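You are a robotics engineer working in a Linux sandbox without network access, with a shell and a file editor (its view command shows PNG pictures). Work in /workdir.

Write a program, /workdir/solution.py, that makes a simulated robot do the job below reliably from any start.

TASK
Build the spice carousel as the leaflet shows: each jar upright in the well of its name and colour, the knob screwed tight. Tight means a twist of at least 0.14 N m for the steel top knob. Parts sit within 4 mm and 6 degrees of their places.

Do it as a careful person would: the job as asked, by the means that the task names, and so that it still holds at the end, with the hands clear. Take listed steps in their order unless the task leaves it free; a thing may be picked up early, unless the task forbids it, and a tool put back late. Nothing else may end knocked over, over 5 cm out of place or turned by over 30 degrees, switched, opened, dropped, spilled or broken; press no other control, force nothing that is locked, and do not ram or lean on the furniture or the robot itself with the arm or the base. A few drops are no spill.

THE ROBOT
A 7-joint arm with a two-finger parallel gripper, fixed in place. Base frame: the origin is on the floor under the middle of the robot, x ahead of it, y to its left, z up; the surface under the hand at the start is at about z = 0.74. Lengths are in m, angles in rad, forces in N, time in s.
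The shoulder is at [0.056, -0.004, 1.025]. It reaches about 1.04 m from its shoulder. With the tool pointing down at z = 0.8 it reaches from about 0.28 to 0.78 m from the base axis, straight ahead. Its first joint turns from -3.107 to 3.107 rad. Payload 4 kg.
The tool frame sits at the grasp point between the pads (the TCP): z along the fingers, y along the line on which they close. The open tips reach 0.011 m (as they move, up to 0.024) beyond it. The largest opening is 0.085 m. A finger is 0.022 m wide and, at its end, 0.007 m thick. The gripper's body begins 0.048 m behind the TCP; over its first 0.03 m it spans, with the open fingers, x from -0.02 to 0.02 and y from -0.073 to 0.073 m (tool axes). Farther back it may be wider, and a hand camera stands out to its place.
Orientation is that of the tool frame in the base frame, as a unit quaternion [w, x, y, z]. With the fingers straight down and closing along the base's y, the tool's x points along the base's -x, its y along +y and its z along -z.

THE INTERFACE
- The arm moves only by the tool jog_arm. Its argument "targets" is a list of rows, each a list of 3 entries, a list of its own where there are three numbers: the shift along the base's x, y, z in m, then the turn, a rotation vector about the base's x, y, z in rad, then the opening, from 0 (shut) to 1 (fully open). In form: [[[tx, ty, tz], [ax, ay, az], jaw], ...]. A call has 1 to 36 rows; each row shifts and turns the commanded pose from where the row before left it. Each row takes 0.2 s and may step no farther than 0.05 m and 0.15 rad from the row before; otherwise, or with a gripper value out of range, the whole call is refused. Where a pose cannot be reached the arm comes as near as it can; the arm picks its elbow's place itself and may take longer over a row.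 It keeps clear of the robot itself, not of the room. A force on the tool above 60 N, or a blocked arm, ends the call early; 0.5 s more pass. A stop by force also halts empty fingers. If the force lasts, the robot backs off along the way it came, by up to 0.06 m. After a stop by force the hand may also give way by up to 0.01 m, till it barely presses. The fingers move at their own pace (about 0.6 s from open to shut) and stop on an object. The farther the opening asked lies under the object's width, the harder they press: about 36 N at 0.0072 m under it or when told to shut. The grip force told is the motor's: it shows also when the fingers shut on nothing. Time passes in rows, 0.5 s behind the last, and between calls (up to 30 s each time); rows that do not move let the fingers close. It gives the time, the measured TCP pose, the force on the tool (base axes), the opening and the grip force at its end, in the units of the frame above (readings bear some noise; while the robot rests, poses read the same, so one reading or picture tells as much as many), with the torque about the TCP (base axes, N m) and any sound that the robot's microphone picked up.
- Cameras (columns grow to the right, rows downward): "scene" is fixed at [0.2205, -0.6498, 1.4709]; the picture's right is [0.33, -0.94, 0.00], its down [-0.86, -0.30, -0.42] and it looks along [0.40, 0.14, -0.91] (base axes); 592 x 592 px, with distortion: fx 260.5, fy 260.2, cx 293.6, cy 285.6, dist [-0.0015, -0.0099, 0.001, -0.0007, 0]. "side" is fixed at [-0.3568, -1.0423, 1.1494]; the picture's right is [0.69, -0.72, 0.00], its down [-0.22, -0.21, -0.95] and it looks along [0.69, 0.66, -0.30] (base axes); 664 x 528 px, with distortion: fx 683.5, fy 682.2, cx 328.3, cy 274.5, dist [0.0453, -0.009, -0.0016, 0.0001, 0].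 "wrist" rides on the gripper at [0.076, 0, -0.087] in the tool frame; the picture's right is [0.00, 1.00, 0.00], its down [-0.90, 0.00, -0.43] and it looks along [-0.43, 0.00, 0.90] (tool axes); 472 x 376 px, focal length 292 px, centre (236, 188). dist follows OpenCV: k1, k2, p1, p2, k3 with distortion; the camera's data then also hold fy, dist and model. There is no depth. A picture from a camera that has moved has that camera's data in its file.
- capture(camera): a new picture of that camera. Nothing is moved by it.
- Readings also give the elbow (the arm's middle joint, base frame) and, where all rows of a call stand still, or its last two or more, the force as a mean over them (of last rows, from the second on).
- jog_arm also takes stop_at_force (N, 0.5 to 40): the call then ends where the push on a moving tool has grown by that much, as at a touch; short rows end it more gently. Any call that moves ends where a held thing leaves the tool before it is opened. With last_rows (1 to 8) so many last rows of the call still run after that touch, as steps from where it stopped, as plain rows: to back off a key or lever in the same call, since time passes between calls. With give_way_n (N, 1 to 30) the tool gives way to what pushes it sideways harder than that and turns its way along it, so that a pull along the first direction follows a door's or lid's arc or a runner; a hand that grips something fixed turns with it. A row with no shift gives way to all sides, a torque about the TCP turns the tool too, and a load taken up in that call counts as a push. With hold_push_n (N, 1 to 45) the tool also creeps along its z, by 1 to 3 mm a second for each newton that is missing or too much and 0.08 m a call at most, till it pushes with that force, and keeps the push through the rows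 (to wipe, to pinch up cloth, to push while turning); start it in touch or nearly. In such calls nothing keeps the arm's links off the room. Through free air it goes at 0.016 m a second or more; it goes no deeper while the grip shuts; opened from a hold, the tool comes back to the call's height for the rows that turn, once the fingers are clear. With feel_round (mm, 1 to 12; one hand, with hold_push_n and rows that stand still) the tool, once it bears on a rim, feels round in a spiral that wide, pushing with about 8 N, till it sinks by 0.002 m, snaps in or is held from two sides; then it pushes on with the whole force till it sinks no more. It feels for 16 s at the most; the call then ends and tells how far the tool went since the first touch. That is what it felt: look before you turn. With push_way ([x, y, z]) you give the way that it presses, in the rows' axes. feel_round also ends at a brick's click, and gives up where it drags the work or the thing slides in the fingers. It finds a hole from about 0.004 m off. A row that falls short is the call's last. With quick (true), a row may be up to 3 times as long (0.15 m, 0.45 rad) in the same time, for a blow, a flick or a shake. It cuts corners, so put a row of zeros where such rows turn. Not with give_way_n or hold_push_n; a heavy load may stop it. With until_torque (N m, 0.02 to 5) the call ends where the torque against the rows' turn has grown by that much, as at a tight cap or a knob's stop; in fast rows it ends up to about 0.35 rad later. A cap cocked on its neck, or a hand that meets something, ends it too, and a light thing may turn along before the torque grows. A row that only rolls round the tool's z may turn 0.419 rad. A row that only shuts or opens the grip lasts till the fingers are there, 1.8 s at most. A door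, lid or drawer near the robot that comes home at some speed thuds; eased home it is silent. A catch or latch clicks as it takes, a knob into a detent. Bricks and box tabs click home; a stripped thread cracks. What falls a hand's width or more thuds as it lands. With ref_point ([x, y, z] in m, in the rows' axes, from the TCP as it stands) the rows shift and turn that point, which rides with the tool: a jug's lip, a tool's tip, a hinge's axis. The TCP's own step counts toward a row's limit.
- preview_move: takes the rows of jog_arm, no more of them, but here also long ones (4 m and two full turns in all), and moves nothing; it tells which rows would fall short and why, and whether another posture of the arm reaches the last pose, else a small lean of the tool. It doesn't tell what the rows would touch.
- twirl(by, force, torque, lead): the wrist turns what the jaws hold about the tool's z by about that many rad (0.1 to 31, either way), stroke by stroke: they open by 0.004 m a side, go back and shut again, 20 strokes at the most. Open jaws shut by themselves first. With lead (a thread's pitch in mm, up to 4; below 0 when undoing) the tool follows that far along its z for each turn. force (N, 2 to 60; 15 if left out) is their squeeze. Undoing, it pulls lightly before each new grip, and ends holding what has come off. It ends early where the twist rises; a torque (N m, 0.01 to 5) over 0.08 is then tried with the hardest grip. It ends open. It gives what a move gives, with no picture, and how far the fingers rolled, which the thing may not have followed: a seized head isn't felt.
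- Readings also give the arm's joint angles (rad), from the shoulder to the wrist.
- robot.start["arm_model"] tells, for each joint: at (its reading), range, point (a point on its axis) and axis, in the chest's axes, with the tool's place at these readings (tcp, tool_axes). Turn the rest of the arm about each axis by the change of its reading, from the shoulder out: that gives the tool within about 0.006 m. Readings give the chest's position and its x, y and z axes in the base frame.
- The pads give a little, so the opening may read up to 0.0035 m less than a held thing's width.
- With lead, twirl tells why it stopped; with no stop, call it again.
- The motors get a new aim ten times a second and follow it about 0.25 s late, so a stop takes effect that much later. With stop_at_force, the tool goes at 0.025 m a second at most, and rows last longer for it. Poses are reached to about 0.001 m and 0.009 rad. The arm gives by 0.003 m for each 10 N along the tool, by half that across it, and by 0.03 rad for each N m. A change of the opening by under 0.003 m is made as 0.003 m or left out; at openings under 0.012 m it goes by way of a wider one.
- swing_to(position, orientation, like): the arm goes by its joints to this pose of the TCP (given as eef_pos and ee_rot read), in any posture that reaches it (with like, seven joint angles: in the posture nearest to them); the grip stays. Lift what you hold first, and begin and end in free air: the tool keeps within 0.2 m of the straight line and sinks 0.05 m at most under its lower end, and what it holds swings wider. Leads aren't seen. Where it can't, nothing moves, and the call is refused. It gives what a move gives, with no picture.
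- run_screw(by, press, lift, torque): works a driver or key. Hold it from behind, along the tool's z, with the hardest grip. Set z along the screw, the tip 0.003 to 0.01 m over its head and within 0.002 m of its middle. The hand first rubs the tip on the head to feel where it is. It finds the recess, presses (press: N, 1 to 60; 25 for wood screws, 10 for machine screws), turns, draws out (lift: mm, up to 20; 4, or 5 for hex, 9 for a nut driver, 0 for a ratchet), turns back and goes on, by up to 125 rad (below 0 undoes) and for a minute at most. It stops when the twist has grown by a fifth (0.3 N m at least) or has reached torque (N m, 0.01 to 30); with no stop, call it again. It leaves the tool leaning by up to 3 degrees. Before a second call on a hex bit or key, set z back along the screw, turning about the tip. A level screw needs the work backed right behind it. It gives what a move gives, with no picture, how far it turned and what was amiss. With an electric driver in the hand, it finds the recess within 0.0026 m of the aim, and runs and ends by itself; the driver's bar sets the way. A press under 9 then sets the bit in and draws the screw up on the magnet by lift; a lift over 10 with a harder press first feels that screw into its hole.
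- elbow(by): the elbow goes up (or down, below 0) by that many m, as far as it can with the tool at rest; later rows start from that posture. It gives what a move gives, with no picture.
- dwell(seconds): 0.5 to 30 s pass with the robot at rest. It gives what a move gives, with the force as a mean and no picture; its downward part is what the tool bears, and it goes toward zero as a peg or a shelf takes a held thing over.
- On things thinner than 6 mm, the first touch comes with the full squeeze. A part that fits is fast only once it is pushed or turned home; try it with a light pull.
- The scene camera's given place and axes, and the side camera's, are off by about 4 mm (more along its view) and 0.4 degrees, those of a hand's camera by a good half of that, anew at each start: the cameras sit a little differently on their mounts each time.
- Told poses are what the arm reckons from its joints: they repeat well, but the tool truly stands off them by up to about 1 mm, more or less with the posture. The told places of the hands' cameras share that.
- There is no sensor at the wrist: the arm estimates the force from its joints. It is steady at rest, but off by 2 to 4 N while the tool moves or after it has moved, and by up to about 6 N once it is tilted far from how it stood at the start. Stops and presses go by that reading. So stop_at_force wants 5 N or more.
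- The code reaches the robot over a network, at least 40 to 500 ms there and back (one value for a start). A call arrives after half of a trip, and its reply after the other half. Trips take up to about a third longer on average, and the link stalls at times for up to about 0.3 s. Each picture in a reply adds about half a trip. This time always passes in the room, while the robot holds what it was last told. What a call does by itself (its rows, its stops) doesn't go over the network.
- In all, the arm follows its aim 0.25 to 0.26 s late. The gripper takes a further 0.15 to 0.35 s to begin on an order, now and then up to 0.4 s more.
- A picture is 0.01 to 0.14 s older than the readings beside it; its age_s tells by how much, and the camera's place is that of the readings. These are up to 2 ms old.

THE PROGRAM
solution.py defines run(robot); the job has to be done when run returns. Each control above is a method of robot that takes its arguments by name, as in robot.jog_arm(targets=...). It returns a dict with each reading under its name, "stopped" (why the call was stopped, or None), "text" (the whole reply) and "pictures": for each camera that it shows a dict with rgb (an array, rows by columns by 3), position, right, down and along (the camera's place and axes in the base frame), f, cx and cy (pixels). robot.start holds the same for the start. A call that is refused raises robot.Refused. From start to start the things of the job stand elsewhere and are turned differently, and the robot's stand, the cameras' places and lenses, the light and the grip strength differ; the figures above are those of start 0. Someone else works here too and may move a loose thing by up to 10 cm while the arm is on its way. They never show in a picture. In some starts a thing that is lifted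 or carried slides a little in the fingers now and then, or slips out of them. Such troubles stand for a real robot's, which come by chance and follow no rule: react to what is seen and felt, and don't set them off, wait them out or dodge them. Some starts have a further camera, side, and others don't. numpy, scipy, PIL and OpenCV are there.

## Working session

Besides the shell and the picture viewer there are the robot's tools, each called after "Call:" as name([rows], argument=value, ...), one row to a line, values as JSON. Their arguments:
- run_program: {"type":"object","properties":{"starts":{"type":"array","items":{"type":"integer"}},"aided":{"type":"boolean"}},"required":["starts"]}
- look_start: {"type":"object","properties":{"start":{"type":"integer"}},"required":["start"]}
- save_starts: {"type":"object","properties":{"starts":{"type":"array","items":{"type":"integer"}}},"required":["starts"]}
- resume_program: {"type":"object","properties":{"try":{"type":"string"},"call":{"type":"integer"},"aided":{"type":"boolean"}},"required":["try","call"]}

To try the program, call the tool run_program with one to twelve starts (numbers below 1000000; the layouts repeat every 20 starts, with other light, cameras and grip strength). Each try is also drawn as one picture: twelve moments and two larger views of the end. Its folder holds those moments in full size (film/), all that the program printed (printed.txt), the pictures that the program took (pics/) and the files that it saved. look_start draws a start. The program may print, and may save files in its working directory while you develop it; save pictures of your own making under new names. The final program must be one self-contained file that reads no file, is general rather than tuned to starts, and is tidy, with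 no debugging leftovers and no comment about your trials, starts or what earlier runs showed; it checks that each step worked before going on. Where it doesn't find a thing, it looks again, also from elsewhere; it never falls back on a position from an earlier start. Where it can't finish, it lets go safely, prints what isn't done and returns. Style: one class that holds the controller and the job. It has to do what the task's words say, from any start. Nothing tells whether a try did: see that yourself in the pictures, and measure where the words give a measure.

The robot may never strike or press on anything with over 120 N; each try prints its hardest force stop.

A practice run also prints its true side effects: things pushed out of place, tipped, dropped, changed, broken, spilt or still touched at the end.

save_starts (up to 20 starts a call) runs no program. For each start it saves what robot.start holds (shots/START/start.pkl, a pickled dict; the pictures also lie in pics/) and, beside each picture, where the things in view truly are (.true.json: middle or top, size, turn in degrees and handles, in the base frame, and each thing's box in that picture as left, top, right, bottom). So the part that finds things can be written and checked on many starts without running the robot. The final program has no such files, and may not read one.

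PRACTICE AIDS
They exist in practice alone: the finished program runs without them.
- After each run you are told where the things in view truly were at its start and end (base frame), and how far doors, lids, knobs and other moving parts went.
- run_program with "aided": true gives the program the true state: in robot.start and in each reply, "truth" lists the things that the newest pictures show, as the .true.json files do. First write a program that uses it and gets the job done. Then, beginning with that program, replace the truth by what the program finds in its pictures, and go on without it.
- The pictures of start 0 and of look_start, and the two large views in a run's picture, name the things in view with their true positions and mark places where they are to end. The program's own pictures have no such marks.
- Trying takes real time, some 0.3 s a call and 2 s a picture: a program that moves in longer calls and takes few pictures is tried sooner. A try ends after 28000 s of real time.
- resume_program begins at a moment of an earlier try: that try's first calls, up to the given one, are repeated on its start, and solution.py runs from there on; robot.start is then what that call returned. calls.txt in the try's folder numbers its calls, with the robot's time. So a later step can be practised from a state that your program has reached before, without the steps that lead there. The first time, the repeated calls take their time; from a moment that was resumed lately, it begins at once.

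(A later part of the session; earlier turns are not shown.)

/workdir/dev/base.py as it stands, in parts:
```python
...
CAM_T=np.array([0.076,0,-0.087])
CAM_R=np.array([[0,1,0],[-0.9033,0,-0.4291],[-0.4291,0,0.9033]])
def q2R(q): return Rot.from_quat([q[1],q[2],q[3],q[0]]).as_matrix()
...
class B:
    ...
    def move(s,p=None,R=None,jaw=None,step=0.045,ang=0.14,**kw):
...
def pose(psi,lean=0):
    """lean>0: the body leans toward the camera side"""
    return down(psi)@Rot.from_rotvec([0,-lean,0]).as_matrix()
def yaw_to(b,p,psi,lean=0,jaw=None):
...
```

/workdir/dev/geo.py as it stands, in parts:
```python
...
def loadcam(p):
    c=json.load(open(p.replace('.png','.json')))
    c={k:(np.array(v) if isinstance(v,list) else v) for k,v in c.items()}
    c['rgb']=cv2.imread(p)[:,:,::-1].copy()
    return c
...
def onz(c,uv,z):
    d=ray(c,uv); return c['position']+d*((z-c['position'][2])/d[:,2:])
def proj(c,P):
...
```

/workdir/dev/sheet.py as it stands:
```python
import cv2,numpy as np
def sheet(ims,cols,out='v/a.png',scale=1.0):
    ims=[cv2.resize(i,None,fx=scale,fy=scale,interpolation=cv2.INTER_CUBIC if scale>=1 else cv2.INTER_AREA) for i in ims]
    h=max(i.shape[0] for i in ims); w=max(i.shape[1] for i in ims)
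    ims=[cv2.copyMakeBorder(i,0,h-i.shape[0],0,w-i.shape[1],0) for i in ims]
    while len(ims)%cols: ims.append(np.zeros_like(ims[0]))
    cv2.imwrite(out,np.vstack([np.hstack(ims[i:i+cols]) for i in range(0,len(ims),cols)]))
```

View /workdir/v/a.png

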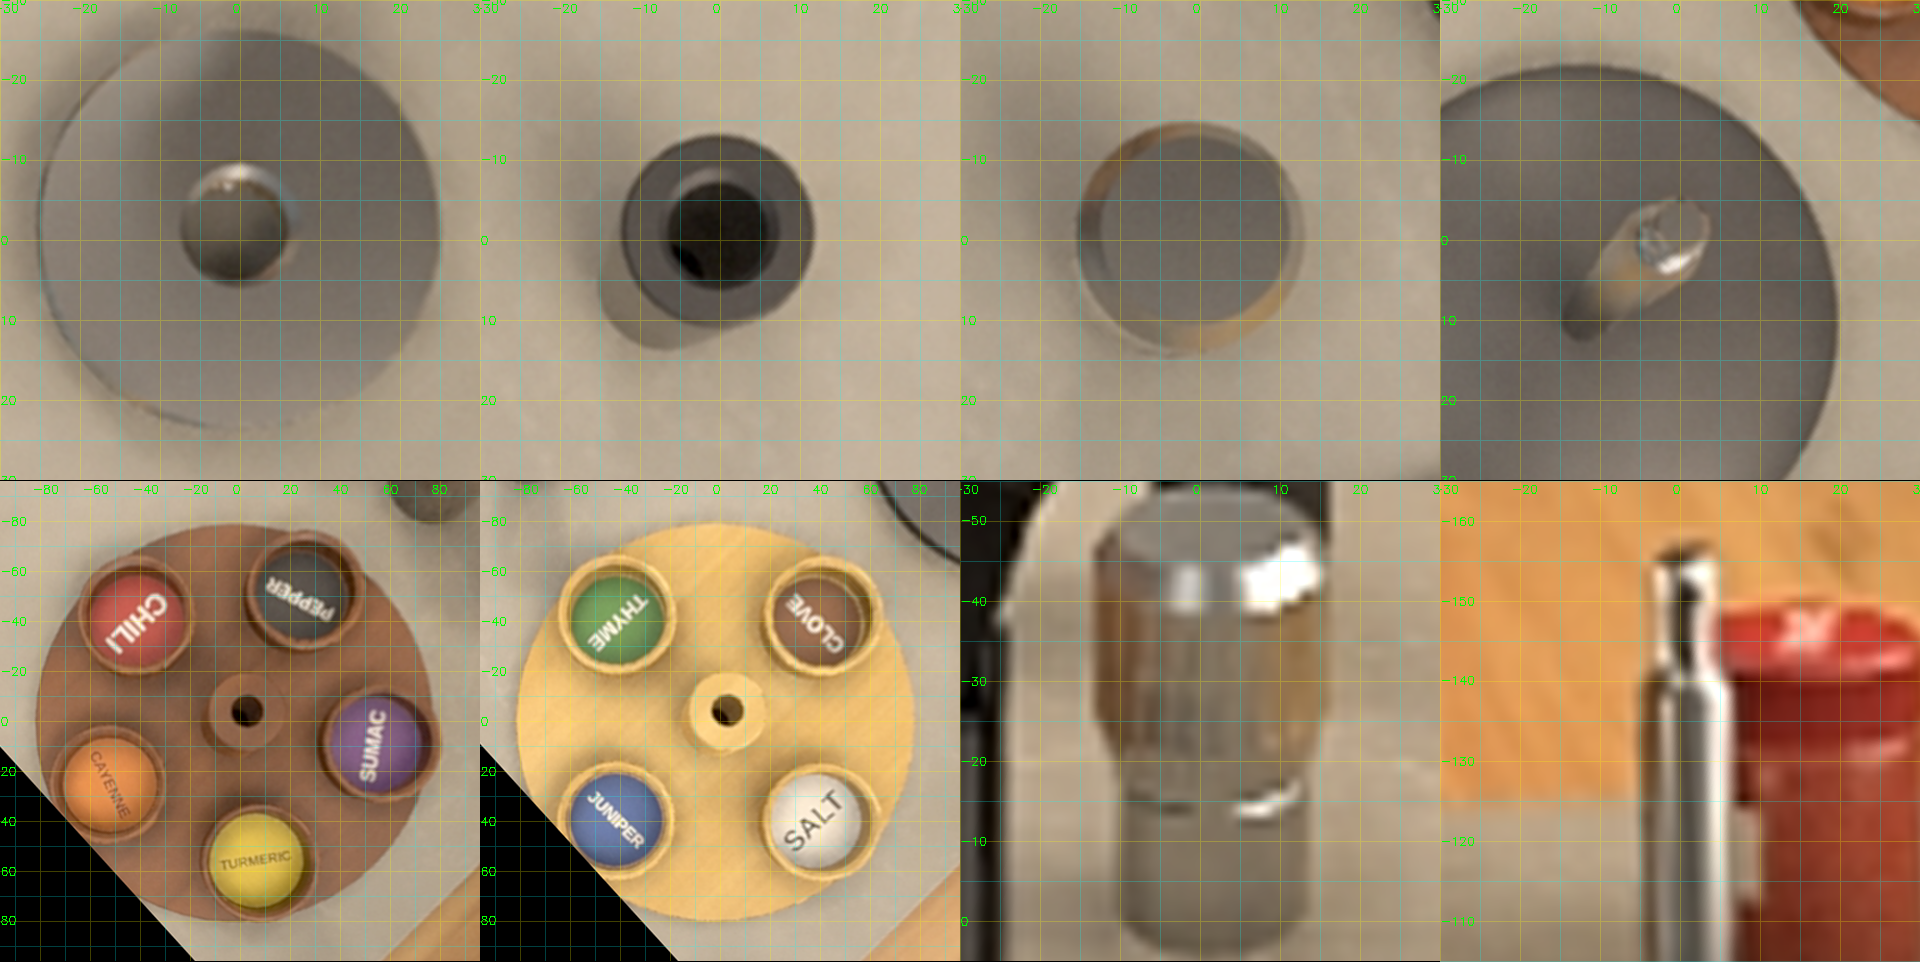

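```bash
cd /workdir && cat > dev/fit0.py <<'E'
import sys; sys.path.insert(0,'dev')
from sheet import *; from geo import *
from scipy.spatial.transform import Rotation as Rot
from scipy.optimize import least_squares
def corr(c,m):
    A=np.array([c['right'],c['down'],c['along']]); c=dict(c)
    c['position']=c['position']+m[:3]@A; A=Rot.from_rotvec(m[3:]).as_matrix().T@A
    c['right'],c['down'],c['along']=A; return c
def pr(c,P):
    Q=(P-c['position'])@np.array([c['right'],c['down'],c['along']]).T
    return Q[:,:2]/Q[:,2:]*c['f']+[c['cx']-PP,c['cy']-PP]
PP=0.0
def ring(c,r,n=72):
    a=np.arange(n)*2*np.pi/n; return np.array(c)+r*np.c_[np.cos(a),np.sin(a),0*a]
def profile(c,cen,z,rs):
    out=[]
    g=c['rgb'].astype(np.float32)
    for r in rs:
        a=pr(c,ring([*cen,z],r-0.0002,180)).astype(np.float32); b=pr(c,ring([*cen,z],r+0.0002,180)).astype(np.float32)
        d=cv2.remap(g,b[None,:,0],b[None,:,1],cv2.INTER_CUBIC)-cv2.remap(g,a[None,:,0],a[None,:,1],cv2.INTER_CUBIC)
        out.append(np.sqrt(np.linalg.norm(d[0],axis=1)).mean()**2)
    return np.array(out)
def edges(c,uv,reach):
    t=np.roll(uv,-1,0)-np.roll(uv,1,0); n=np.c_[t[:,1],-t[:,0]]; n/=np.linalg.norm(n,axis=1)[:,None]
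    s=np.arange(-reach-0.5,reach+0.51,0.25); Q=(uv[:,None]+s[None,:,None]*n[:,None]).astype(np.float32)
    pf=cv2.remap(cv2.GaussianBlur(c['rgb'].astype(np.float32),(0,0),0.6),Q[...,0],Q[...,1],cv2.INTER_CUBIC)
    g=np.linalg.norm(pf[:,4:]-pf[:,:-4],axis=2); s=s[2:-2]; k=g.argmax(1); ok=(k>0)&(k<len(s)-1); k=np.clip(k,1,len(s)-2); i=np.arange(len(k))
    a,b,cc=g[i,k-1],g[i,k],g[i,k+1]; o=s[k]+0.25*0.5*(a-cc)/np.minimum(a-2*b+cc,-1e-6)
    ok&=(b>4)&(uv[:,0]>3)&(uv[:,0]<468)&(uv[:,1]>3)&(uv[:,1]<232)
    return uv+o[:,None]*n,n,ok
L=lambda f: loadcam(f'runs/003_start0/pics/{f:03d}_wrist.png')
if __name__=='__main__':
    groups={'bearing':([5,10,15],(0.415,-0.284),[('out',0.0255,0.761,1)]),'spacer':([35,40],(0.281,-0.425),[('out',0.0125,0.804,1),('hole',0.0067,0.804,0)]),
     'knob':([45,50],(0.221,-0.478),[('top',0.012,0.8,1)]),'jar':([85,90],(0.595,-0.161),[('top',0.0198,0.809,0)]),'base':([70,75,80],(0.436,-0.461),[('out',0.07,0.760,0)]),
     'bamboo':([55,60,65],(0.303,-0.594),[('hole',0.0067,0.784,1),('plate',0.086,0.757,0),('rim',0.0248,0.767,0)]),'walnut':([20,25,30],(0.569,-0.328),[('hole',0.0067,0.784,1),('hub',0.015,0.784,0),('plate',0.086,0.757,0),('rim',0.0248,0.767,0)])}
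    names=['m%d'%i for i in range(6)]; x=[0.]*6
    for g,(fs,c,rs) in groups.items():
        names+=[g+'x',g+'y']; x+=list(c)
        for n,r,z,fx in rs: names+=[g+n+'r',g+n+'z']; x+=[r,z]
        if g in('bamboo','walnut'): names+=[g+'R',g+'yaw']; x+=[0.0595,np.radians(135)]
    x=np.array(x); x0=x.copy(); cams={f:L(f) for g in groups.values() for f in g[0]}
    def model(x):
        d=dict(zip(names,x)); out=[]
        for g,(fs,c,rs) in groups.items():
            for f in fs:
                cm=corr(cams[f],x[:6])
                for n,r,z,fx in rs:
                    z=z if fx else d[g+n+'z']; c=np.array([d[g+'x'],d[g+'y'],z])
                    if n=='rim':
                        N=4 if g=='bamboo' else 5
                        for k in range(N):
                            a=d[g+'yaw']+k*2*np.pi/N; out.append((f,g+n,pr(cm,ring(c+d[g+'R']*np.array([np.cos(a),np.sin(a),0]),d[g+n+'r']))))
                    else: out.append((f,g+n,pr(cm,ring(c,d[g+n+'r']))))
        return out
    for reach in [5,3,2,1.5,1.25,1.25]:
        E=[edges(cams[f],uv,reach if 'rim' not in n else min(reach,2)) for f,n,uv in model(x)]
        def res(x): return np.concatenate([((uv-e[0])*e[1]).sum(1)[e[2]] for (f,n,uv),e in zip(model(x),E)]+[(x-x0)*20])
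        x=least_squares(res,x,loss='cauchy',f_scale=0.4,x_scale=1e-3,max_nfev=15).x
    print({n:round(v*1000,2) for n,v in zip(names,x)})
    for (f,n,uv),e in zip(model(x),E):
        r=((uv-e[0])*e[1]).sum(1)[e[2]]
        if 'rim' not in n: print(f,n,e[2].sum(),np.median(abs(r)).round(2),end='; ')
    np.save('dev/m0.npy',x[:6]); d=dict(zip(names,x))
    def peaks(tag,f,cen,z,lo,hi):
        rs=np.arange(lo,hi,0.0001); p=profile(corr(cams[f],x[:6]),cen,z,rs)
        print(tag,z,[(round(rs[i]*1000,1),round(float(p[i]),1)) for i in range(1,len(rs)-1) if p[i]>p[i-1] and p[i]>p[i+1] and p[i]>0.3*p.max()])
    print()
    a=d['bambooyaw']; cen=np.array([d['bamboox'],d['bambooy']])+d['bambooR']*np.array([np.cos(a),np.sin(a)])
    for z in np.arange(0.755,0.772,0.002): peaks('well',60,cen,round(z,4),0.016,0.028)
    for g,f,z,hi in [('bearing',5,0.761,0.028),('spacer',35,0.804,0.014),('knob',45,0.8,0.017),('knob',45,0.796,0.017),('jar',85,0.81,0.022),('bamboo',55,0.784,0.018)]: peaks(g,f,(d[g+'x'],d[g+'y']),z,0.004,hi)
E
python3 dev/fit0.py 2>&1 | sed 's/np.float64//g'
```

```text
{'m0': (-1.15), 'm1': (-0.49), 'm2': (-0.95), 'm3': (2.86), 'm4': (0.27), 'm5': (1.16), 'bearingx': (414.86), 'bearingy': (-284.03), 'bearingoutr': (24.96), 'bearingoutz': (761.0), 'spacerx': (280.62), 'spacery': (-425.36), 'spaceroutr': (12.19), 'spaceroutz': (804.0), 'spacerholer': (6.32), 'spacerholez': (803.51), 'knobx': (219.43), 'knoby': (-477.48), 'knobtopr': (12.98), 'knobtopz': (800.0), 'jarx': (594.38), 'jary': (-161.12), 'jartopr': (19.97), 'jartopz': (807.45), 'basex': (435.78), 'basey': (-460.76), 'baseoutr': (70.88), 'baseoutz': (754.33), 'bamboox': (303.14), 'bambooy': (-593.68), 'bambooholer': (6.0), 'bambooholez': (784.0), 'bambooplater': (85.3), 'bambooplatez': (754.59), 'bamboorimr':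 (24.17), 'bamboorimz': (765.53), 'bambooR': (59.9), 'bambooyaw': (2348.15), 'walnutx': (568.97), 'walnuty': (-327.93), 'walnutholer': (6.08), 'walnutholez': (784.0), 'walnuthubr': (14.26), 'walnuthubz': (782.47), 'walnutplater': (85.8), 'walnutplatez': (753.78), 'walnutrimr': (24.05), 'walnutrimz': (765.32), 'walnutR': (59.93), 'walnutyaw': (2347.52)}
5 bearingout 64 0.22; 10 bearingout 58 0.47; 15 bearingout 61 0.17; 35 spacerout 72 0.12; 35 spacerhole 60 0.12; 40 spacerout 72 0.16; 40 spacerhole 62 0.08; 45 knobtop 48 0.22; 50 knobtop 48 0.28; 85 jartop 65 0.29; 90 jartop 70 0.18; 70 baseout 62 0.11; 75 baseout 64 0.11; 80 baseout 64 0.09; 55 bamboohole 72 0.13; 55 bambooplate 56 0.2; 60 bamboohole 72 0.11; 60 bambooplate 53 0.2; 65 bamboohole 72 0.2; 65 bambooplate 53 0.27; 20 walnuthole 72 0.13; 20 walnuthub 67 0.24; 20 walnutplate 57 0.22; 25 walnuthole 72 0.19; 25 walnuthub 71 0.39; 25 walnutplate 55 0.15; 30 walnuthole 72 0.13; 30 walnuthub 69 0.24; 30 walnutplate 56 0.14; 
well 0.755 [((17.9), 10.0), ((19.7), 17.0), ((20.7), 15.1), ((22.6), 7.4), ((24.2), 10.5)]
well 0.757 [((18.8), 17.5), ((20.2), 12.1), ((20.8), 12.6), ((21.3), 12.7), ((24.6), 12.3)]
well 0.759 [((18.7), 14.8), ((19.4), 14.6), ((22.6), 17.2), ((25.3), 7.6)]
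well 0.761 [((17.6), 6.6), ((19.7), 15.5), ((22.1), 20.5), ((26.1), 7.9)]
well 0.763 [((20.9), 28.4), ((23.6), 13.4)]
well 0.765 [((20.6), 31.3), ((24.2), 21.6)]
well 0.767 [((19.9), 16.9), ((21.6), 18.0), ((23.9), 16.8)]
well 0.769 [((18.4), 9.9), ((22.2), 20.5), ((22.5), 20.7), ((24.7), 9.2)]
well 0.771 [((17.1), 10.5), ((18.9), 6.6), ((21.6), 14.8), ((22.6), 15.4), ((25.6), 6.2)]
bearing 0.761 [((6.3), 21.0), ((7.6), 19.5), ((25.0), 18.0), ((25.6), 11.7)]
spacer 0.804 [((6.3), 22.5), ((12.2), 60.0)]
knob 0.8 [((13.0), 16.4), ((15.4), 5.1)]
knob 0.796 [((12.7), 4.6), ((13.8), 14.9), ((14.8), 6.4), ((15.4), 6.0), ((16.0), 5.4)]
jar 0.81 [((4.3), 9.5), ((5.1), 9.5), ((18.4), 23.3), ((19.5), 27.5)]
bamboo 0.784 [((6.0), 76.6)]
```

```bash
cd /workdir && cat > dev/p1.py <<'E'
def P(psi,tilt): return pose(psi,-tilt)
def run(robot):
    b=B(robot); T={}
    def truth(cam='scene'):
        r=robot.capture(camera=cam)
        for t in r['truth']: T[t['name']]=t
        return r
    for t in robot.start['truth']: T[t['name']]=t
    def txt(tag):
        l=b.last; print(tag,l['time'],l['eef_pos'],'F',l['wrist_force'],'gap',l['finger_gap'],l['gripper_force'],l['stopped'] or '',{k:v for k,v in l.items() if k not in ('stopped','text','time','eef_pos','ee_rot','wrist_force','ft_torque','finger_gap','gripper_force','joint angles','elbow',"joints allow a turn about the tool's z of",'chest position','chest axes','pictures','truth')} or '')
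    def jaw(w):
        b.jaw=w/0.085; b.last=robot.jog_arm(targets=[[[0,0,0],[0,0,0],b.jaw]]*3)
    def transfer(name,w,tilt,psi0,psi1,gt,gh,dest,zfoot,zhover,zslow,release=True):
        c=np.array(T[name]['centre']); foot=np.array([c[0],c[1],0.752]); R=P(psi0,tilt)
        p=foot+[0,0,gh]-R@np.array(gt)
        b.move([b.p[0],b.p[1],max(b.p[2],0.95)]); yaw_to(b,[p[0],p[1],0.95],psi0,-tilt,(w+0.012)/0.085)
        b.move(p+[0,0,0.05]); truth('wrist'); c2=np.array(T[name]['centre'])
        if np.linalg.norm(c2-c)>0.002:
            print('MOVED',name,c,c2,T[name]); p[:2]+=(c2-c)[:2]; b.move([p[0],p[1],b.p[2]])
        b.move(p,R,stop_at_force=8,step=0.005); txt('at '+name)
        jaw(w-0.012); txt('grip'); off=R.T@(np.array([*c2[:2],0.752])-b.p)
        b.move(b.p+[0,0,0.02],step=0.01)
        R1=P(psi1,tilt); q=np.array([*dest,zhover])-R1@off
        b.move([b.p[0],b.p[1],q[2]],step=0.03); txt('lifted'); truth('wrist'); print('   truth',T[name]['centre'],T[name]['tilt'],'exp',(b.p+b.R@off).round(4))
        if b.last['finger_gap']<w-0.006: print('LOST',name); truth(); print(T[name]); return False
        yaw_to(b,q,psi1,-tilt); txt('carried'); truth('wrist'); print('   truth',T[name]['centre'],T[name]['tilt'],'exp',(b.p+b.R@off).round(4))
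        if b.last['finger_gap']<w-0.006: print('LOST',name); truth(); print(T[name]); return False
        b.move(q,R1)
        for z0,step in zslow:
            b.move(np.array([*dest,z0])-R1@off,R1,stop_at_force=8,step=step); txt('  down to %.4f: %.4f'%(z0,(b.p+b.R@off)[2]))
            if b.last['stopped']: break
        truth('wrist')
        if not release: return True
        jaw(w+0.012); txt('open')
        if tilt>0.6: b.move(b.p-0.04*np.array([math.cos(psi1),math.sin(psi1),-0.6]))
        b.move([b.p[0],b.p[1],0.96]); truth(); print('  ==>',name,T[name]['centre'],T[name]['foot_top_z'],T[name]['tilt'],T[name]['yaw'],'base',T['carousel base']['centre'])
        return True
    post=lambda: np.array(T['carousel base']['centre'][:2])
    t50=math.radians(50)
    transfer('steel bearing',0.051,t50,-0.2,-0.85,(-0.011,0,0.0208),0.0012,post(),0.76,0.925,[(0.91,0.005),(0.88,0.001),(0.77,0.005),(0.752,0.001)])
    transfer('walnut tier',0.03,t50,-0.8,-0.8,(0,0,0.013),0.026,post(),0.769,0.925,[(0.91,0.005),(0.88,0.001),(0.78,0.005),(0.76,0.001)])
    def jars(tier,names):
        for k,n in enumerate(names):
            a=math.radians(T[tier]['yaw']-90)+k*2*math.pi/len(names); a=(a+0.8+math.pi)%(2*math.pi)-math.pi-0.8
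            dest=post()+0.06*np.array([math.cos(a),math.sin(a)]); z=T[tier]['foot_top_z'][0]+0.005
            c=T[n+' jar']['centre']; rad=math.atan2(c[1],c[0]-0.06); far=math.hypot(c[1],c[0]-0.06)>0.68
            tilt=0.15 if far else 0
            a1=float(np.clip(a+0.5,-3.3,1.7))
            if not transfer(n+' jar',0.04,tilt,rad,a1,(0,0,0.003),0.058,dest,z,0.92 if tier[0]=='w' else 0.93,[(z+0.015,0.005),(z-0.006,0.001)]): return False
        return True
    if not jars('walnut tier',['chili','cayenne','turmeric','sumac','pepper']): return
    transfer('black spacer',0.025,0,-0.8,-0.8,(0,0,0.008),0.052,post(),0.801,0.925,[(0.91,0.005),(0.88,0.001),(0.808,0.005),(0.79,0.001)])
    transfer('bamboo tier',0.03,0,-0.2,-0.2,(0,0,0.003),0.032,post(),0.853,0.925,[(0.91,0.005),(0.88,0.001),(0.86,0.005),(0.845,0.001)])
    if not jars('bamboo tier',['thyme','juniper','salt','clove']): return
    transfer('steel top knob',0.03,0,-0.8,-0.8,(0,0,0.004),0.048,post(),0.885,0.935,[(0.91,0.005),(0.88,0.001)],release=False)
    for i in range(3):
        b.last=robot.twirl(by=31,force=20,torque=0.2,lead=1.25); print(b.last['text']); truth('wrist'); print(T['steel top knob'])
        if b.last['stopped']: break
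    b.p=np.array(b.last['eef_pos']); b.R=q2R(b.last['ee_rot']); b.move(b.p+[0,0,0.05],jaw=0.5)
E
cat dev/base.py dev/p1.py > solution.py
```

```text
(no output)
```

Call:
run_program(starts=[0], aided=true)

```text
start 0: the program ran to its end; ended at 719 s after 267 calls; force stops 0; side effects: none; picture: runs/004_start0/film.png
truly, at the start (base frame, m): carousel base middle [0.436, -0.461, 0.829], turned -135.0 degrees; steel bearing middle [0.415, -0.284, 0.756], turned -135.0 degrees; chili jar middle [0.715, -0.281, 0.781], turned -149.0 degrees; cayenne jar middle [0.595, -0.161, 0.781], turned -126.0 degrees; turmeric jar middle [0.706, -0.17, 0.781], turned -115.0 degrees; sumac jar middle [0.646, -0.11, 0.781], turned -141.0 degrees; pepper jar middle [0.655, -0.221, 0.781], turned -132.0 degrees; walnut tier middle [0.569, -0.328, 0.768], turned -135.0 degrees; thyme jar middle [0.196, -0.679, 0.781], turned -149.0 degrees; juniper jar middle [0.085, -0.67, 0.781], turned -126.0 degrees; salt jar middle [0.145, -0.73, 0.781], turned -115.0 degrees; clove jar middle [0.136, -0.619, 0.781], turned -141.0 degrees; bamboo tier middle [0.303, -0.594, 0.768], turned -135.0 degrees; black spacer middle [0.281, -0.425, 0.778], turned -135.0 degrees; steel top knob middle [0.221, -0.478, 0.776], turned -135.0 degrees; wide grey board middle [0.408, -0.433, 0.746], turned -135.0 degrees
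truly, at the end (base frame, m): carousel base middle [0.436, -0.461, 0.829], turned -135.0 degrees; steel bearing middle [0.436, -0.462, 0.77], turned -172.0 degrees; chili jar middle [0.393, -0.419, 0.808], turned 46.0 degrees; cayenne jar middle [0.383, -0.489, 0.808], turned 126.0 degrees; turmeric jar middle [0.446, -0.519, 0.808], turned -153.0 degrees; sumac jar middle [0.495, -0.469, 0.808], turned -110.0 degrees; pepper jar middle [0.462, -0.407, 0.808], turned -19.0 degrees; walnut tier middle [0.436, -0.461, 0.791], turned -134.0 degrees; thyme jar middle [0.394, -0.42, 0.892], turned 100.0 degrees; juniper jar middle [0.393, -0.504, 0.892], turned -147.0 degrees; salt jar middle [0.478, -0.504, 0.892], turned -48.0 degrees; clove jar middle [0.478, -0.418, 0.892], turned 17.0 degrees; bamboo tier middle [0.436, -0.461, 0.875], turned -134.0 degrees; black spacer middle [0.436, -0.461, 0.833], turned -135.0 degrees; steel top knob middle [0.436, -0.461, 0.917], turned -128.0 degrees; wide grey board middle [0.408, -0.433, 0.746], turned -135.0 degrees
9351]
  down to 0.9100: 0.9109 535.2 [0.4366, -0.4618, 0.9621] F [1.1, 0.8, -2.0] gap 0.03 35.7  
STOP stopped in row 17: the force on the tool changed by as much as was asked; the commanded pose now lies on the row's line, as far along as the tool got
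  down to 0.8800: 0.9005 539.5 [0.4364, -0.461, 0.9517] F [1.0, 0.0, -0.3] gap 0.03 35.7 stopped in row 17: the force on the tool changed by as much as was asked; the commanded pose now lies on the row's line, as far along as the tool got {'stopped in row 17': "the force on the tool changed by as much as was asked; the commanded pose now lies on the row's line, as far along as the tool got"}
time: 602.8
eef_pos: [0.4367, -0.4614, 0.9491]
ee_rot: [-0.002, 0.388, 0.922, 0.0]
wrist_force: [0.4, 0.0, -1.5]
mean force: [0.35, 0.0, -1.47]
ft_torque: [-0.13, 0.04, 0.11]
finger_gap: 0.0447
gripper_force: 0.0
joint angles: [-0.546, 0.841, 0.796, 1.058, -0.564, 1.445, -2.716]
elbow: [0.327, -0.1711, 1.3021]
chest position: [0.0001, 0.0001, 1.0247]
chest axes: [[1.0, 0.0, 0.0], [0.0, 1.0, 0.0], [0.0, 0.0, 1.0]]
fingers rolled: 15.708
strokes: 6
{'name': 'steel top knob', 'centre': [0.436, -0.461, 0.921], 'size': [0.03, 0.03, 0.048], 'yaw': 45.0, 'tilt': 0, 'foot_top_z': [0.897, 0.945]}
time: 675.9
eef_pos: [0.4363, -0.4612, 0.9467]
ee_rot: [0.002, 0.468, 0.884, -0.003]
wrist_force: [2.0, 1.1, -2.3]
mean force: [2.06, 1.17, -2.18]
ft_torque: [-0.22, 0.26, -0.03]
finger_gap: 0.0447
gripper_force: 0.1
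joint angles: [-0.517, 0.852, 0.86, 1.08, -0.611, 1.44, -2.861]
elbow: [0.3339, -0.1639, 1.298]
chest position: [0.0001, 0.0001, 1.0247]
chest axes: [[1.0, 0.0, 0.0], [0.0, 1.0, 0.0], [0.0, 0.0, 1.0]]
fingers rolled: 15.882
strokes: 6
{'name': 'steel top knob', 'centre': [0.436, -0.461, 0.918], 'size': [0.03, 0.03, 0.048], 'yaw': -145.0, 'tilt': 0, 'foot_top_z': [0.894, 0.942]}
time: 716.5
eef_pos: [0.4359, -0.461, 0.946]
ee_rot: [0.002, -0.163, 0.987, 0.001]
wrist_force: [2.6, -0.2, -1.1]
mean force: [2.6, -0.31, -1.11]
ft_torque: [-0.06, 0.36, -0.01]
finger_gap: 0.0444
gripper_force: 0.1
joint angles: [-0.632, 0.796, 0.578, 1.066, -0.412, 1.386, -1.672]
elbow: [0.301, -0.1841, 1.3169]
chest position: [0.0001, 0.0001, 1.0247]
chest axes: [[1.0, 0.0, 0.0], [0.0, 1.0, 0.0], [0.0, 0.0, 1.0]]
fingers rolled: 5.62
strokes: 4
stopped: the twist at the wrist rose to the torque asked for
{'name': 'steel top knob', 'centre': [0.436, -0.461, 0.917], 'size': [0.03, 0.03, 0.048], 'yaw': -128.0, 'tilt': 0, 'foot_top_z': [0.893, 0.941]}
```

```bash
cd /workdir; grep -v '^STOP' runs/004_start0/printed.txt | sed 's/stopped in row.*/STOP/' | grep -E '==>|down|grip |MOVED|LOST|SHORT' | cut -c1-130 | awk 'NR<=30 || /==>/ || /STOP/ || /MOVED|LOST|SHORT/'
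```

```text
grip 15.4 [0.4063, -0.2832, 0.7751] F [3.8, 0.1, 0.2] gap 0.0519 35.9  {'mean force': [3.69, -0.03, 0.0]}
SHORT [ 0.42931615 -0.45541644  0.9477    ] [ 0.4131 -0.3378  0.9477]
  down to 0.9100: 0.9094 32.7 [0.4295, -0.4557, 0.932] F [1.7, 1.2, -0.4] gap 0.0519 35.7  
  down to 0.8800: 0.8801 39.7 [0.4301, -0.4544, 0.9028] F [1.8, 2.4, -0.4] gap 0.0519 36.1  
  down to 0.7700: 0.7697 45.2 [0.43, -0.4547, 0.7924] F [4.8, 2.3, -0.4] gap 0.0519 36.3  
  down to 0.7520: 0.7660 48.1 [0.4296, -0.4545, 0.7887] F [2.7, 1.1, 0.0] gap 0.0519 35.6 STOP
  ==> steel bearing [0.436, -0.461, 0.77] [0.766, 0.775] 0 -172.0 base [0.436, -0.461, 0.829]
grip 66.3 [0.562, -0.3201, 0.786] F [-1.0, 1.7, -0.9] gap 0.03 35.5  {'mean force': [-1.21, 1.8, -0.83]}
  down to 0.9100: 0.9102 76.0 [0.4288, -0.4531, 0.9445] F [2.4, -0.6, -1.5] gap 0.03 36.0  
  down to 0.8800: 0.8797 83.1 [0.4291, -0.4537, 0.914] F [0.9, -0.9, -1.7] gap 0.03 35.5  
  down to 0.7800: 0.7792 88.1 [0.429, -0.4535, 0.8135] F [1.3, 0.5, -1.9] gap 0.03 35.8  
  down to 0.7600: 0.7747 91.0 [0.4288, -0.4535, 0.809] F [0.9, -0.3, 0.7] gap 0.03 35.9 STOP
  ==> walnut tier [0.436, -0.461, 0.791] [0.775, 0.807] 0 -135.0 base [0.436, -0.461, 0.829]
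grip 110.2 [0.7147, -0.2814, 0.8125] F [1.6, -1.2, -1.4] gap 0.0393 35.7  {'mean force': [1.57, -1.21, -1.54]}
  down to 0.7950: 0.7948 128.0 [0.3938, -0.4181, 0.8547] F [3.1, 0.1, 0.6] gap 0.0393 35.0  
  down to 0.7740: 0.7790 133.4 [0.3938, -0.418, 0.8389] F [0.4, -0.3, 0.5] gap 0.0393 35.6 STOP
  ==> chili jar [0.394, -0.419, 0.808] [0.779, 0.837] 0 45.0 base [0.436, -0.461, 0.829]
grip 152.5 [0.5946, -0.1606, 0.8122] F [2.6, 1.4, 0.4] gap 0.0399 36.3  {'mean force': [2.55, 1.33, 0.24]}
  down to 0.7950: 0.7948 168.4 [0.3825, -0.4879, 0.8547] F [2.3, 0.5, -0.5] gap 0.0399 35.6  
SHORT [ 0.38304185 -0.48797913  0.8339    ] [ 0.3831 -0.4888  0.8385]
  down to 0.7740: 0.7786 173.6 [0.3831, -0.4888, 0.8385] F [0.3, 1.9, 5.6] gap 0.0399 36.3  
SHORT [ 0.3831 -0.4888  0.96  ] [ 0.383  -0.4884  0.956 ]
  ==> cayenne jar [0.384, -0.489, 0.808] [0.779, 0.837] 0 126.0 base [0.436, -0.461, 0.829]
grip 190.8 [0.7051, -0.1694, 0.8136] F [1.0, -0.7, 0.6] gap 0.0393 34.0  {'mean force': [0.99, -0.73, 0.29]}
  down to 0.7950: 0.7954 207.5 [0.4469, -0.5181, 0.8564] F [3.0, 0.7, -2.0] gap 0.0393 34.3  
  down to 0.7740: 0.7798 212.9 [0.4469, -0.5179, 0.8408] F [3.1, -1.6, 1.6] gap 0.0393 34.5 STOP
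  ==> turmeric jar [0.447, -0.519, 0.808] [0.779, 0.837] 0 -152.0 base [0.436, -0.461, 0.829]
grip 229.3 [0.6457, -0.1101, 0.8134] F [1.3, 1.6, 1.8] gap 0.0396 35.4  {'mean force': [1.28, 1.75, 1.63]}
  down to 0.7950: 0.7948 244.5 [0.4954, -0.4689, 0.8557] F [1.7, 0.6, -2.3] gap 0.0396 35.8  
  down to 0.7740: 0.7795 249.9 [0.4955, -0.4689, 0.8404] F [1.8, -0.4, -0.6] gap 0.0396 36.2 STOP
  ==> sumac jar [0.495, -0.469, 0.808] [0.779, 0.837] 0 -110.0 base [0.436, -0.461, 0.829]
  down to 0.7740: 0.7794 287.1 [0.4619, -0.4082, 0.84] F [1.8, 0.9, 1.1] gap 0.0399 35.7 STOP
  ==> pepper jar [0.462, -0.407, 0.808] [0.779, 0.837] 0 -19.0 base [0.436, -0.461, 0.829]
  down to 0.7900: 0.8068 328.0 [0.4359, -0.4612, 0.8659] F [2.0, -0.4, -0.4] gap 0.0249 35.5 STOP
  ==> black spacer [0.436, -0.462, 0.833] [0.807, 0.859] 0 -135.0 base [0.436, -0.461, 0.829]
  down to 0.8450: 0.8595 364.4 [0.4365, -0.4611, 0.8938] F [0.4, -0.4, 0.4] gap 0.03 36.1 STOP
  ==> bamboo tier [0.436, -0.461, 0.875] [0.859, 0.891] 0 -135.0 base [0.436, -0.461, 0.829]
  down to 0.8580: 0.8621 400.5 [0.3938, -0.4194, 0.9233] F [0.9, 1.6, 0.1] gap 0.0399 36.0 STOP
  ==> thyme jar [0.394, -0.419, 0.89] [0.86, 0.92] 2 100.0 base [0.436, -0.461, 0.829]
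  down to 0.8550: 0.8621 435.2 [0.3946, -0.5045, 0.9236] F [1.6, 0.6, 1.7] gap 0.0396 35.7 STOP
  ==> juniper jar [0.394, -0.504, 0.891] [0.861, 0.921] 2 -146.0 base [0.436, -0.461, 0.829]
SHORT [ 0.1445 -0.7294  0.9883] [ 0.1447 -0.7288  0.9804]
  down to 0.8550: 0.8632 469.3 [0.4785, -0.5035, 0.9215] F [1.9, 0.4, 2.3] gap 0.0393 34.8 STOP
  ==> salt jar [0.478, -0.503, 0.892] [0.863, 0.921] 0 -48.0 base [0.436, -0.461, 0.829]
SHORT [ 0.47764665 -0.41739361  0.9183    ] [ 0.4778 -0.4173  0.9226]
SHORT [ 0.4778 -0.4173  0.96  ] [ 0.4782 -0.4166  0.9559]
  ==> clove jar [0.478, -0.418, 0.892] [0.863, 0.921] 0 17.0 base [0.436, -0.461, 0.829]
  down to 0.8800: 0.9005 539.5 [0.4364, -0.461, 0.9517] F [1.0, 0.0, -0.3] gap 0.03 35.7 STOP
```

View /workdir/runs/004_start0/film.png

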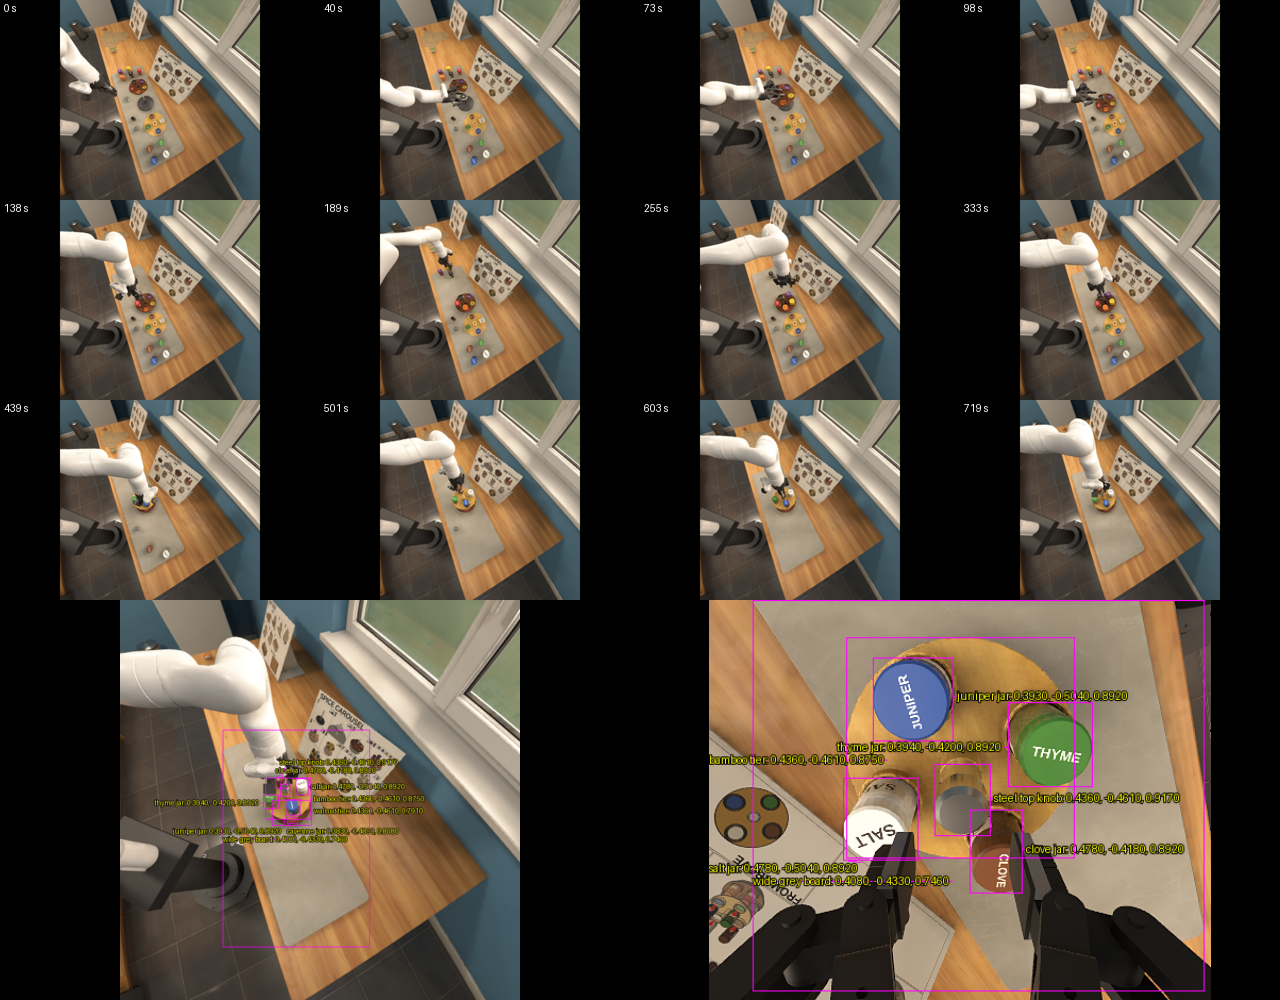

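```bash
cd /workdir && python3 - <<'E'
s=open('dev/p1.py').read()
s=s.replace("""    def truth(cam='scene'):
        r=robot.capture(camera=cam)
        for t in r['truth']: T[t['name']]=t
        return r
""","""    LOG=[]; cur=['']
    def truth(cam='scene',tag=''):
        r=robot.capture(camera=cam)
        for t in r['truth']:
            o=T.get(t['name'])
            if o and t['name']!=cur[0] and np.linalg.norm(np.array(o['centre'])-t['centre'])>0.004: print('CHANGED',b.last['time'],tag,t['name'],o['centre'],o['yaw'],t['centre'],t['yaw'],t['tilt'])
            T[t['name']]=t
        LOG.append(dict(cam=cam,tag=tag,cur=cur[0],p=b.last['eef_pos'],q=b.last['ee_rot'],gap=b.last['finger_gap'],truth=dict(T),time=b.last['time']))
        json.dump(LOG,open('log.json','w'))
        return r
""")
s=s.replace("        c=np.array(T[name]['centre']); foot","        cur[0]=name; c=np.array(T[name]['centre']); foot")
s=s.replace("b.move(p+[0,0,0.05]); truth('wrist')","b.move(p+[0,0,0.05]); truth('wrist','pre')")
s=s.replace("txt('grip'); off","txt('grip'); truth('wrist','grip'); off")
s=s.replace("txt('lifted'); truth('wrist')","txt('lifted'); truth('wrist','lifted')").replace("txt('carried'); truth('wrist')","txt('carried'); truth('wrist','carried')")
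s=s.replace("        truth('wrist')\n        if not release","        if not release")
s=s.replace("b.move([b.p[0],b.p[1],0.96]); truth();","b.move([b.p[0],b.p[1],0.96]); truth('wrist','after');")
s=s.replace("    t50=math.radians(50)\n","""    t50=math.radians(50)
    U=np.array([0.707,0.707,0]); V=np.array([-0.707,0.707,0]); B0=np.array([*post(),0])
    for u in (0.3,0.1,-0.1,-0.3):
        R=P(-0.785,0.44); c=B0+u*U+0.09*V+[0,0,1.11]; yaw_to(b,c-R@CAM_T,-0.785,-0.44,1.0); truth('wrist','survey')
    t=np.array(T['bamboo tier']['centre'])
    for psi,tilt,h,off in [(-0.8,0.87,0.22,0.0),(-2.6,0,0.24,0.04),(0.6,0,0.24,-0.04),(-0.8,0,0.26,0.0),(-0.8,0.44,0.3,0.1),(-0.8,0.44,0.3,-0.1)]:
        R=P(psi,tilt); d=R@(CAM_R[2]-0.2*CAM_R[1]); c=t+d*h/d[2]+off*R[:,1]; p=c-R@CAM_T
        b.move([b.p[0],b.p[1],max(b.p[2],0.94)]); yaw_to(b,[p[0],p[1],max(p[2],0.94)],psi,-tilt); b.move(p); truth('wrist','calib')
    b.move([b.p[0],b.p[1],0.96]); yaw_to(b,[0.42,-0.4,0.96],-0.8,-0.5)
""")
s=s.replace("0.05,0.001)","0.05,0.001)").replace("(0.77,0.005),(0.752,0.001)","(0.772,0.005),(0.758,0.001)").replace("(0.808,0.005),(0.79,0.001)","(0.812,0.005),(0.798,0.001)").replace("(0.86,0.005),(0.845,0.001)","(0.865,0.005),(0.85,0.001)")
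s=s.replace("print(b.last['text']); truth('wrist'); print(T['steel top knob'])","txt('twirl'); truth('wrist','twirl'); print(T['steel top knob'])")
s="import json\n_f=open('out.txt','w')\ndef print(*a): _f.write(' '.join(map(str,a))+'\\n'); _f.flush()\n"+s
open('dev/p2.py','w').write(s)
E
cat dev/base.py dev/p2.py > solution.py
```

```text
(no output)
```

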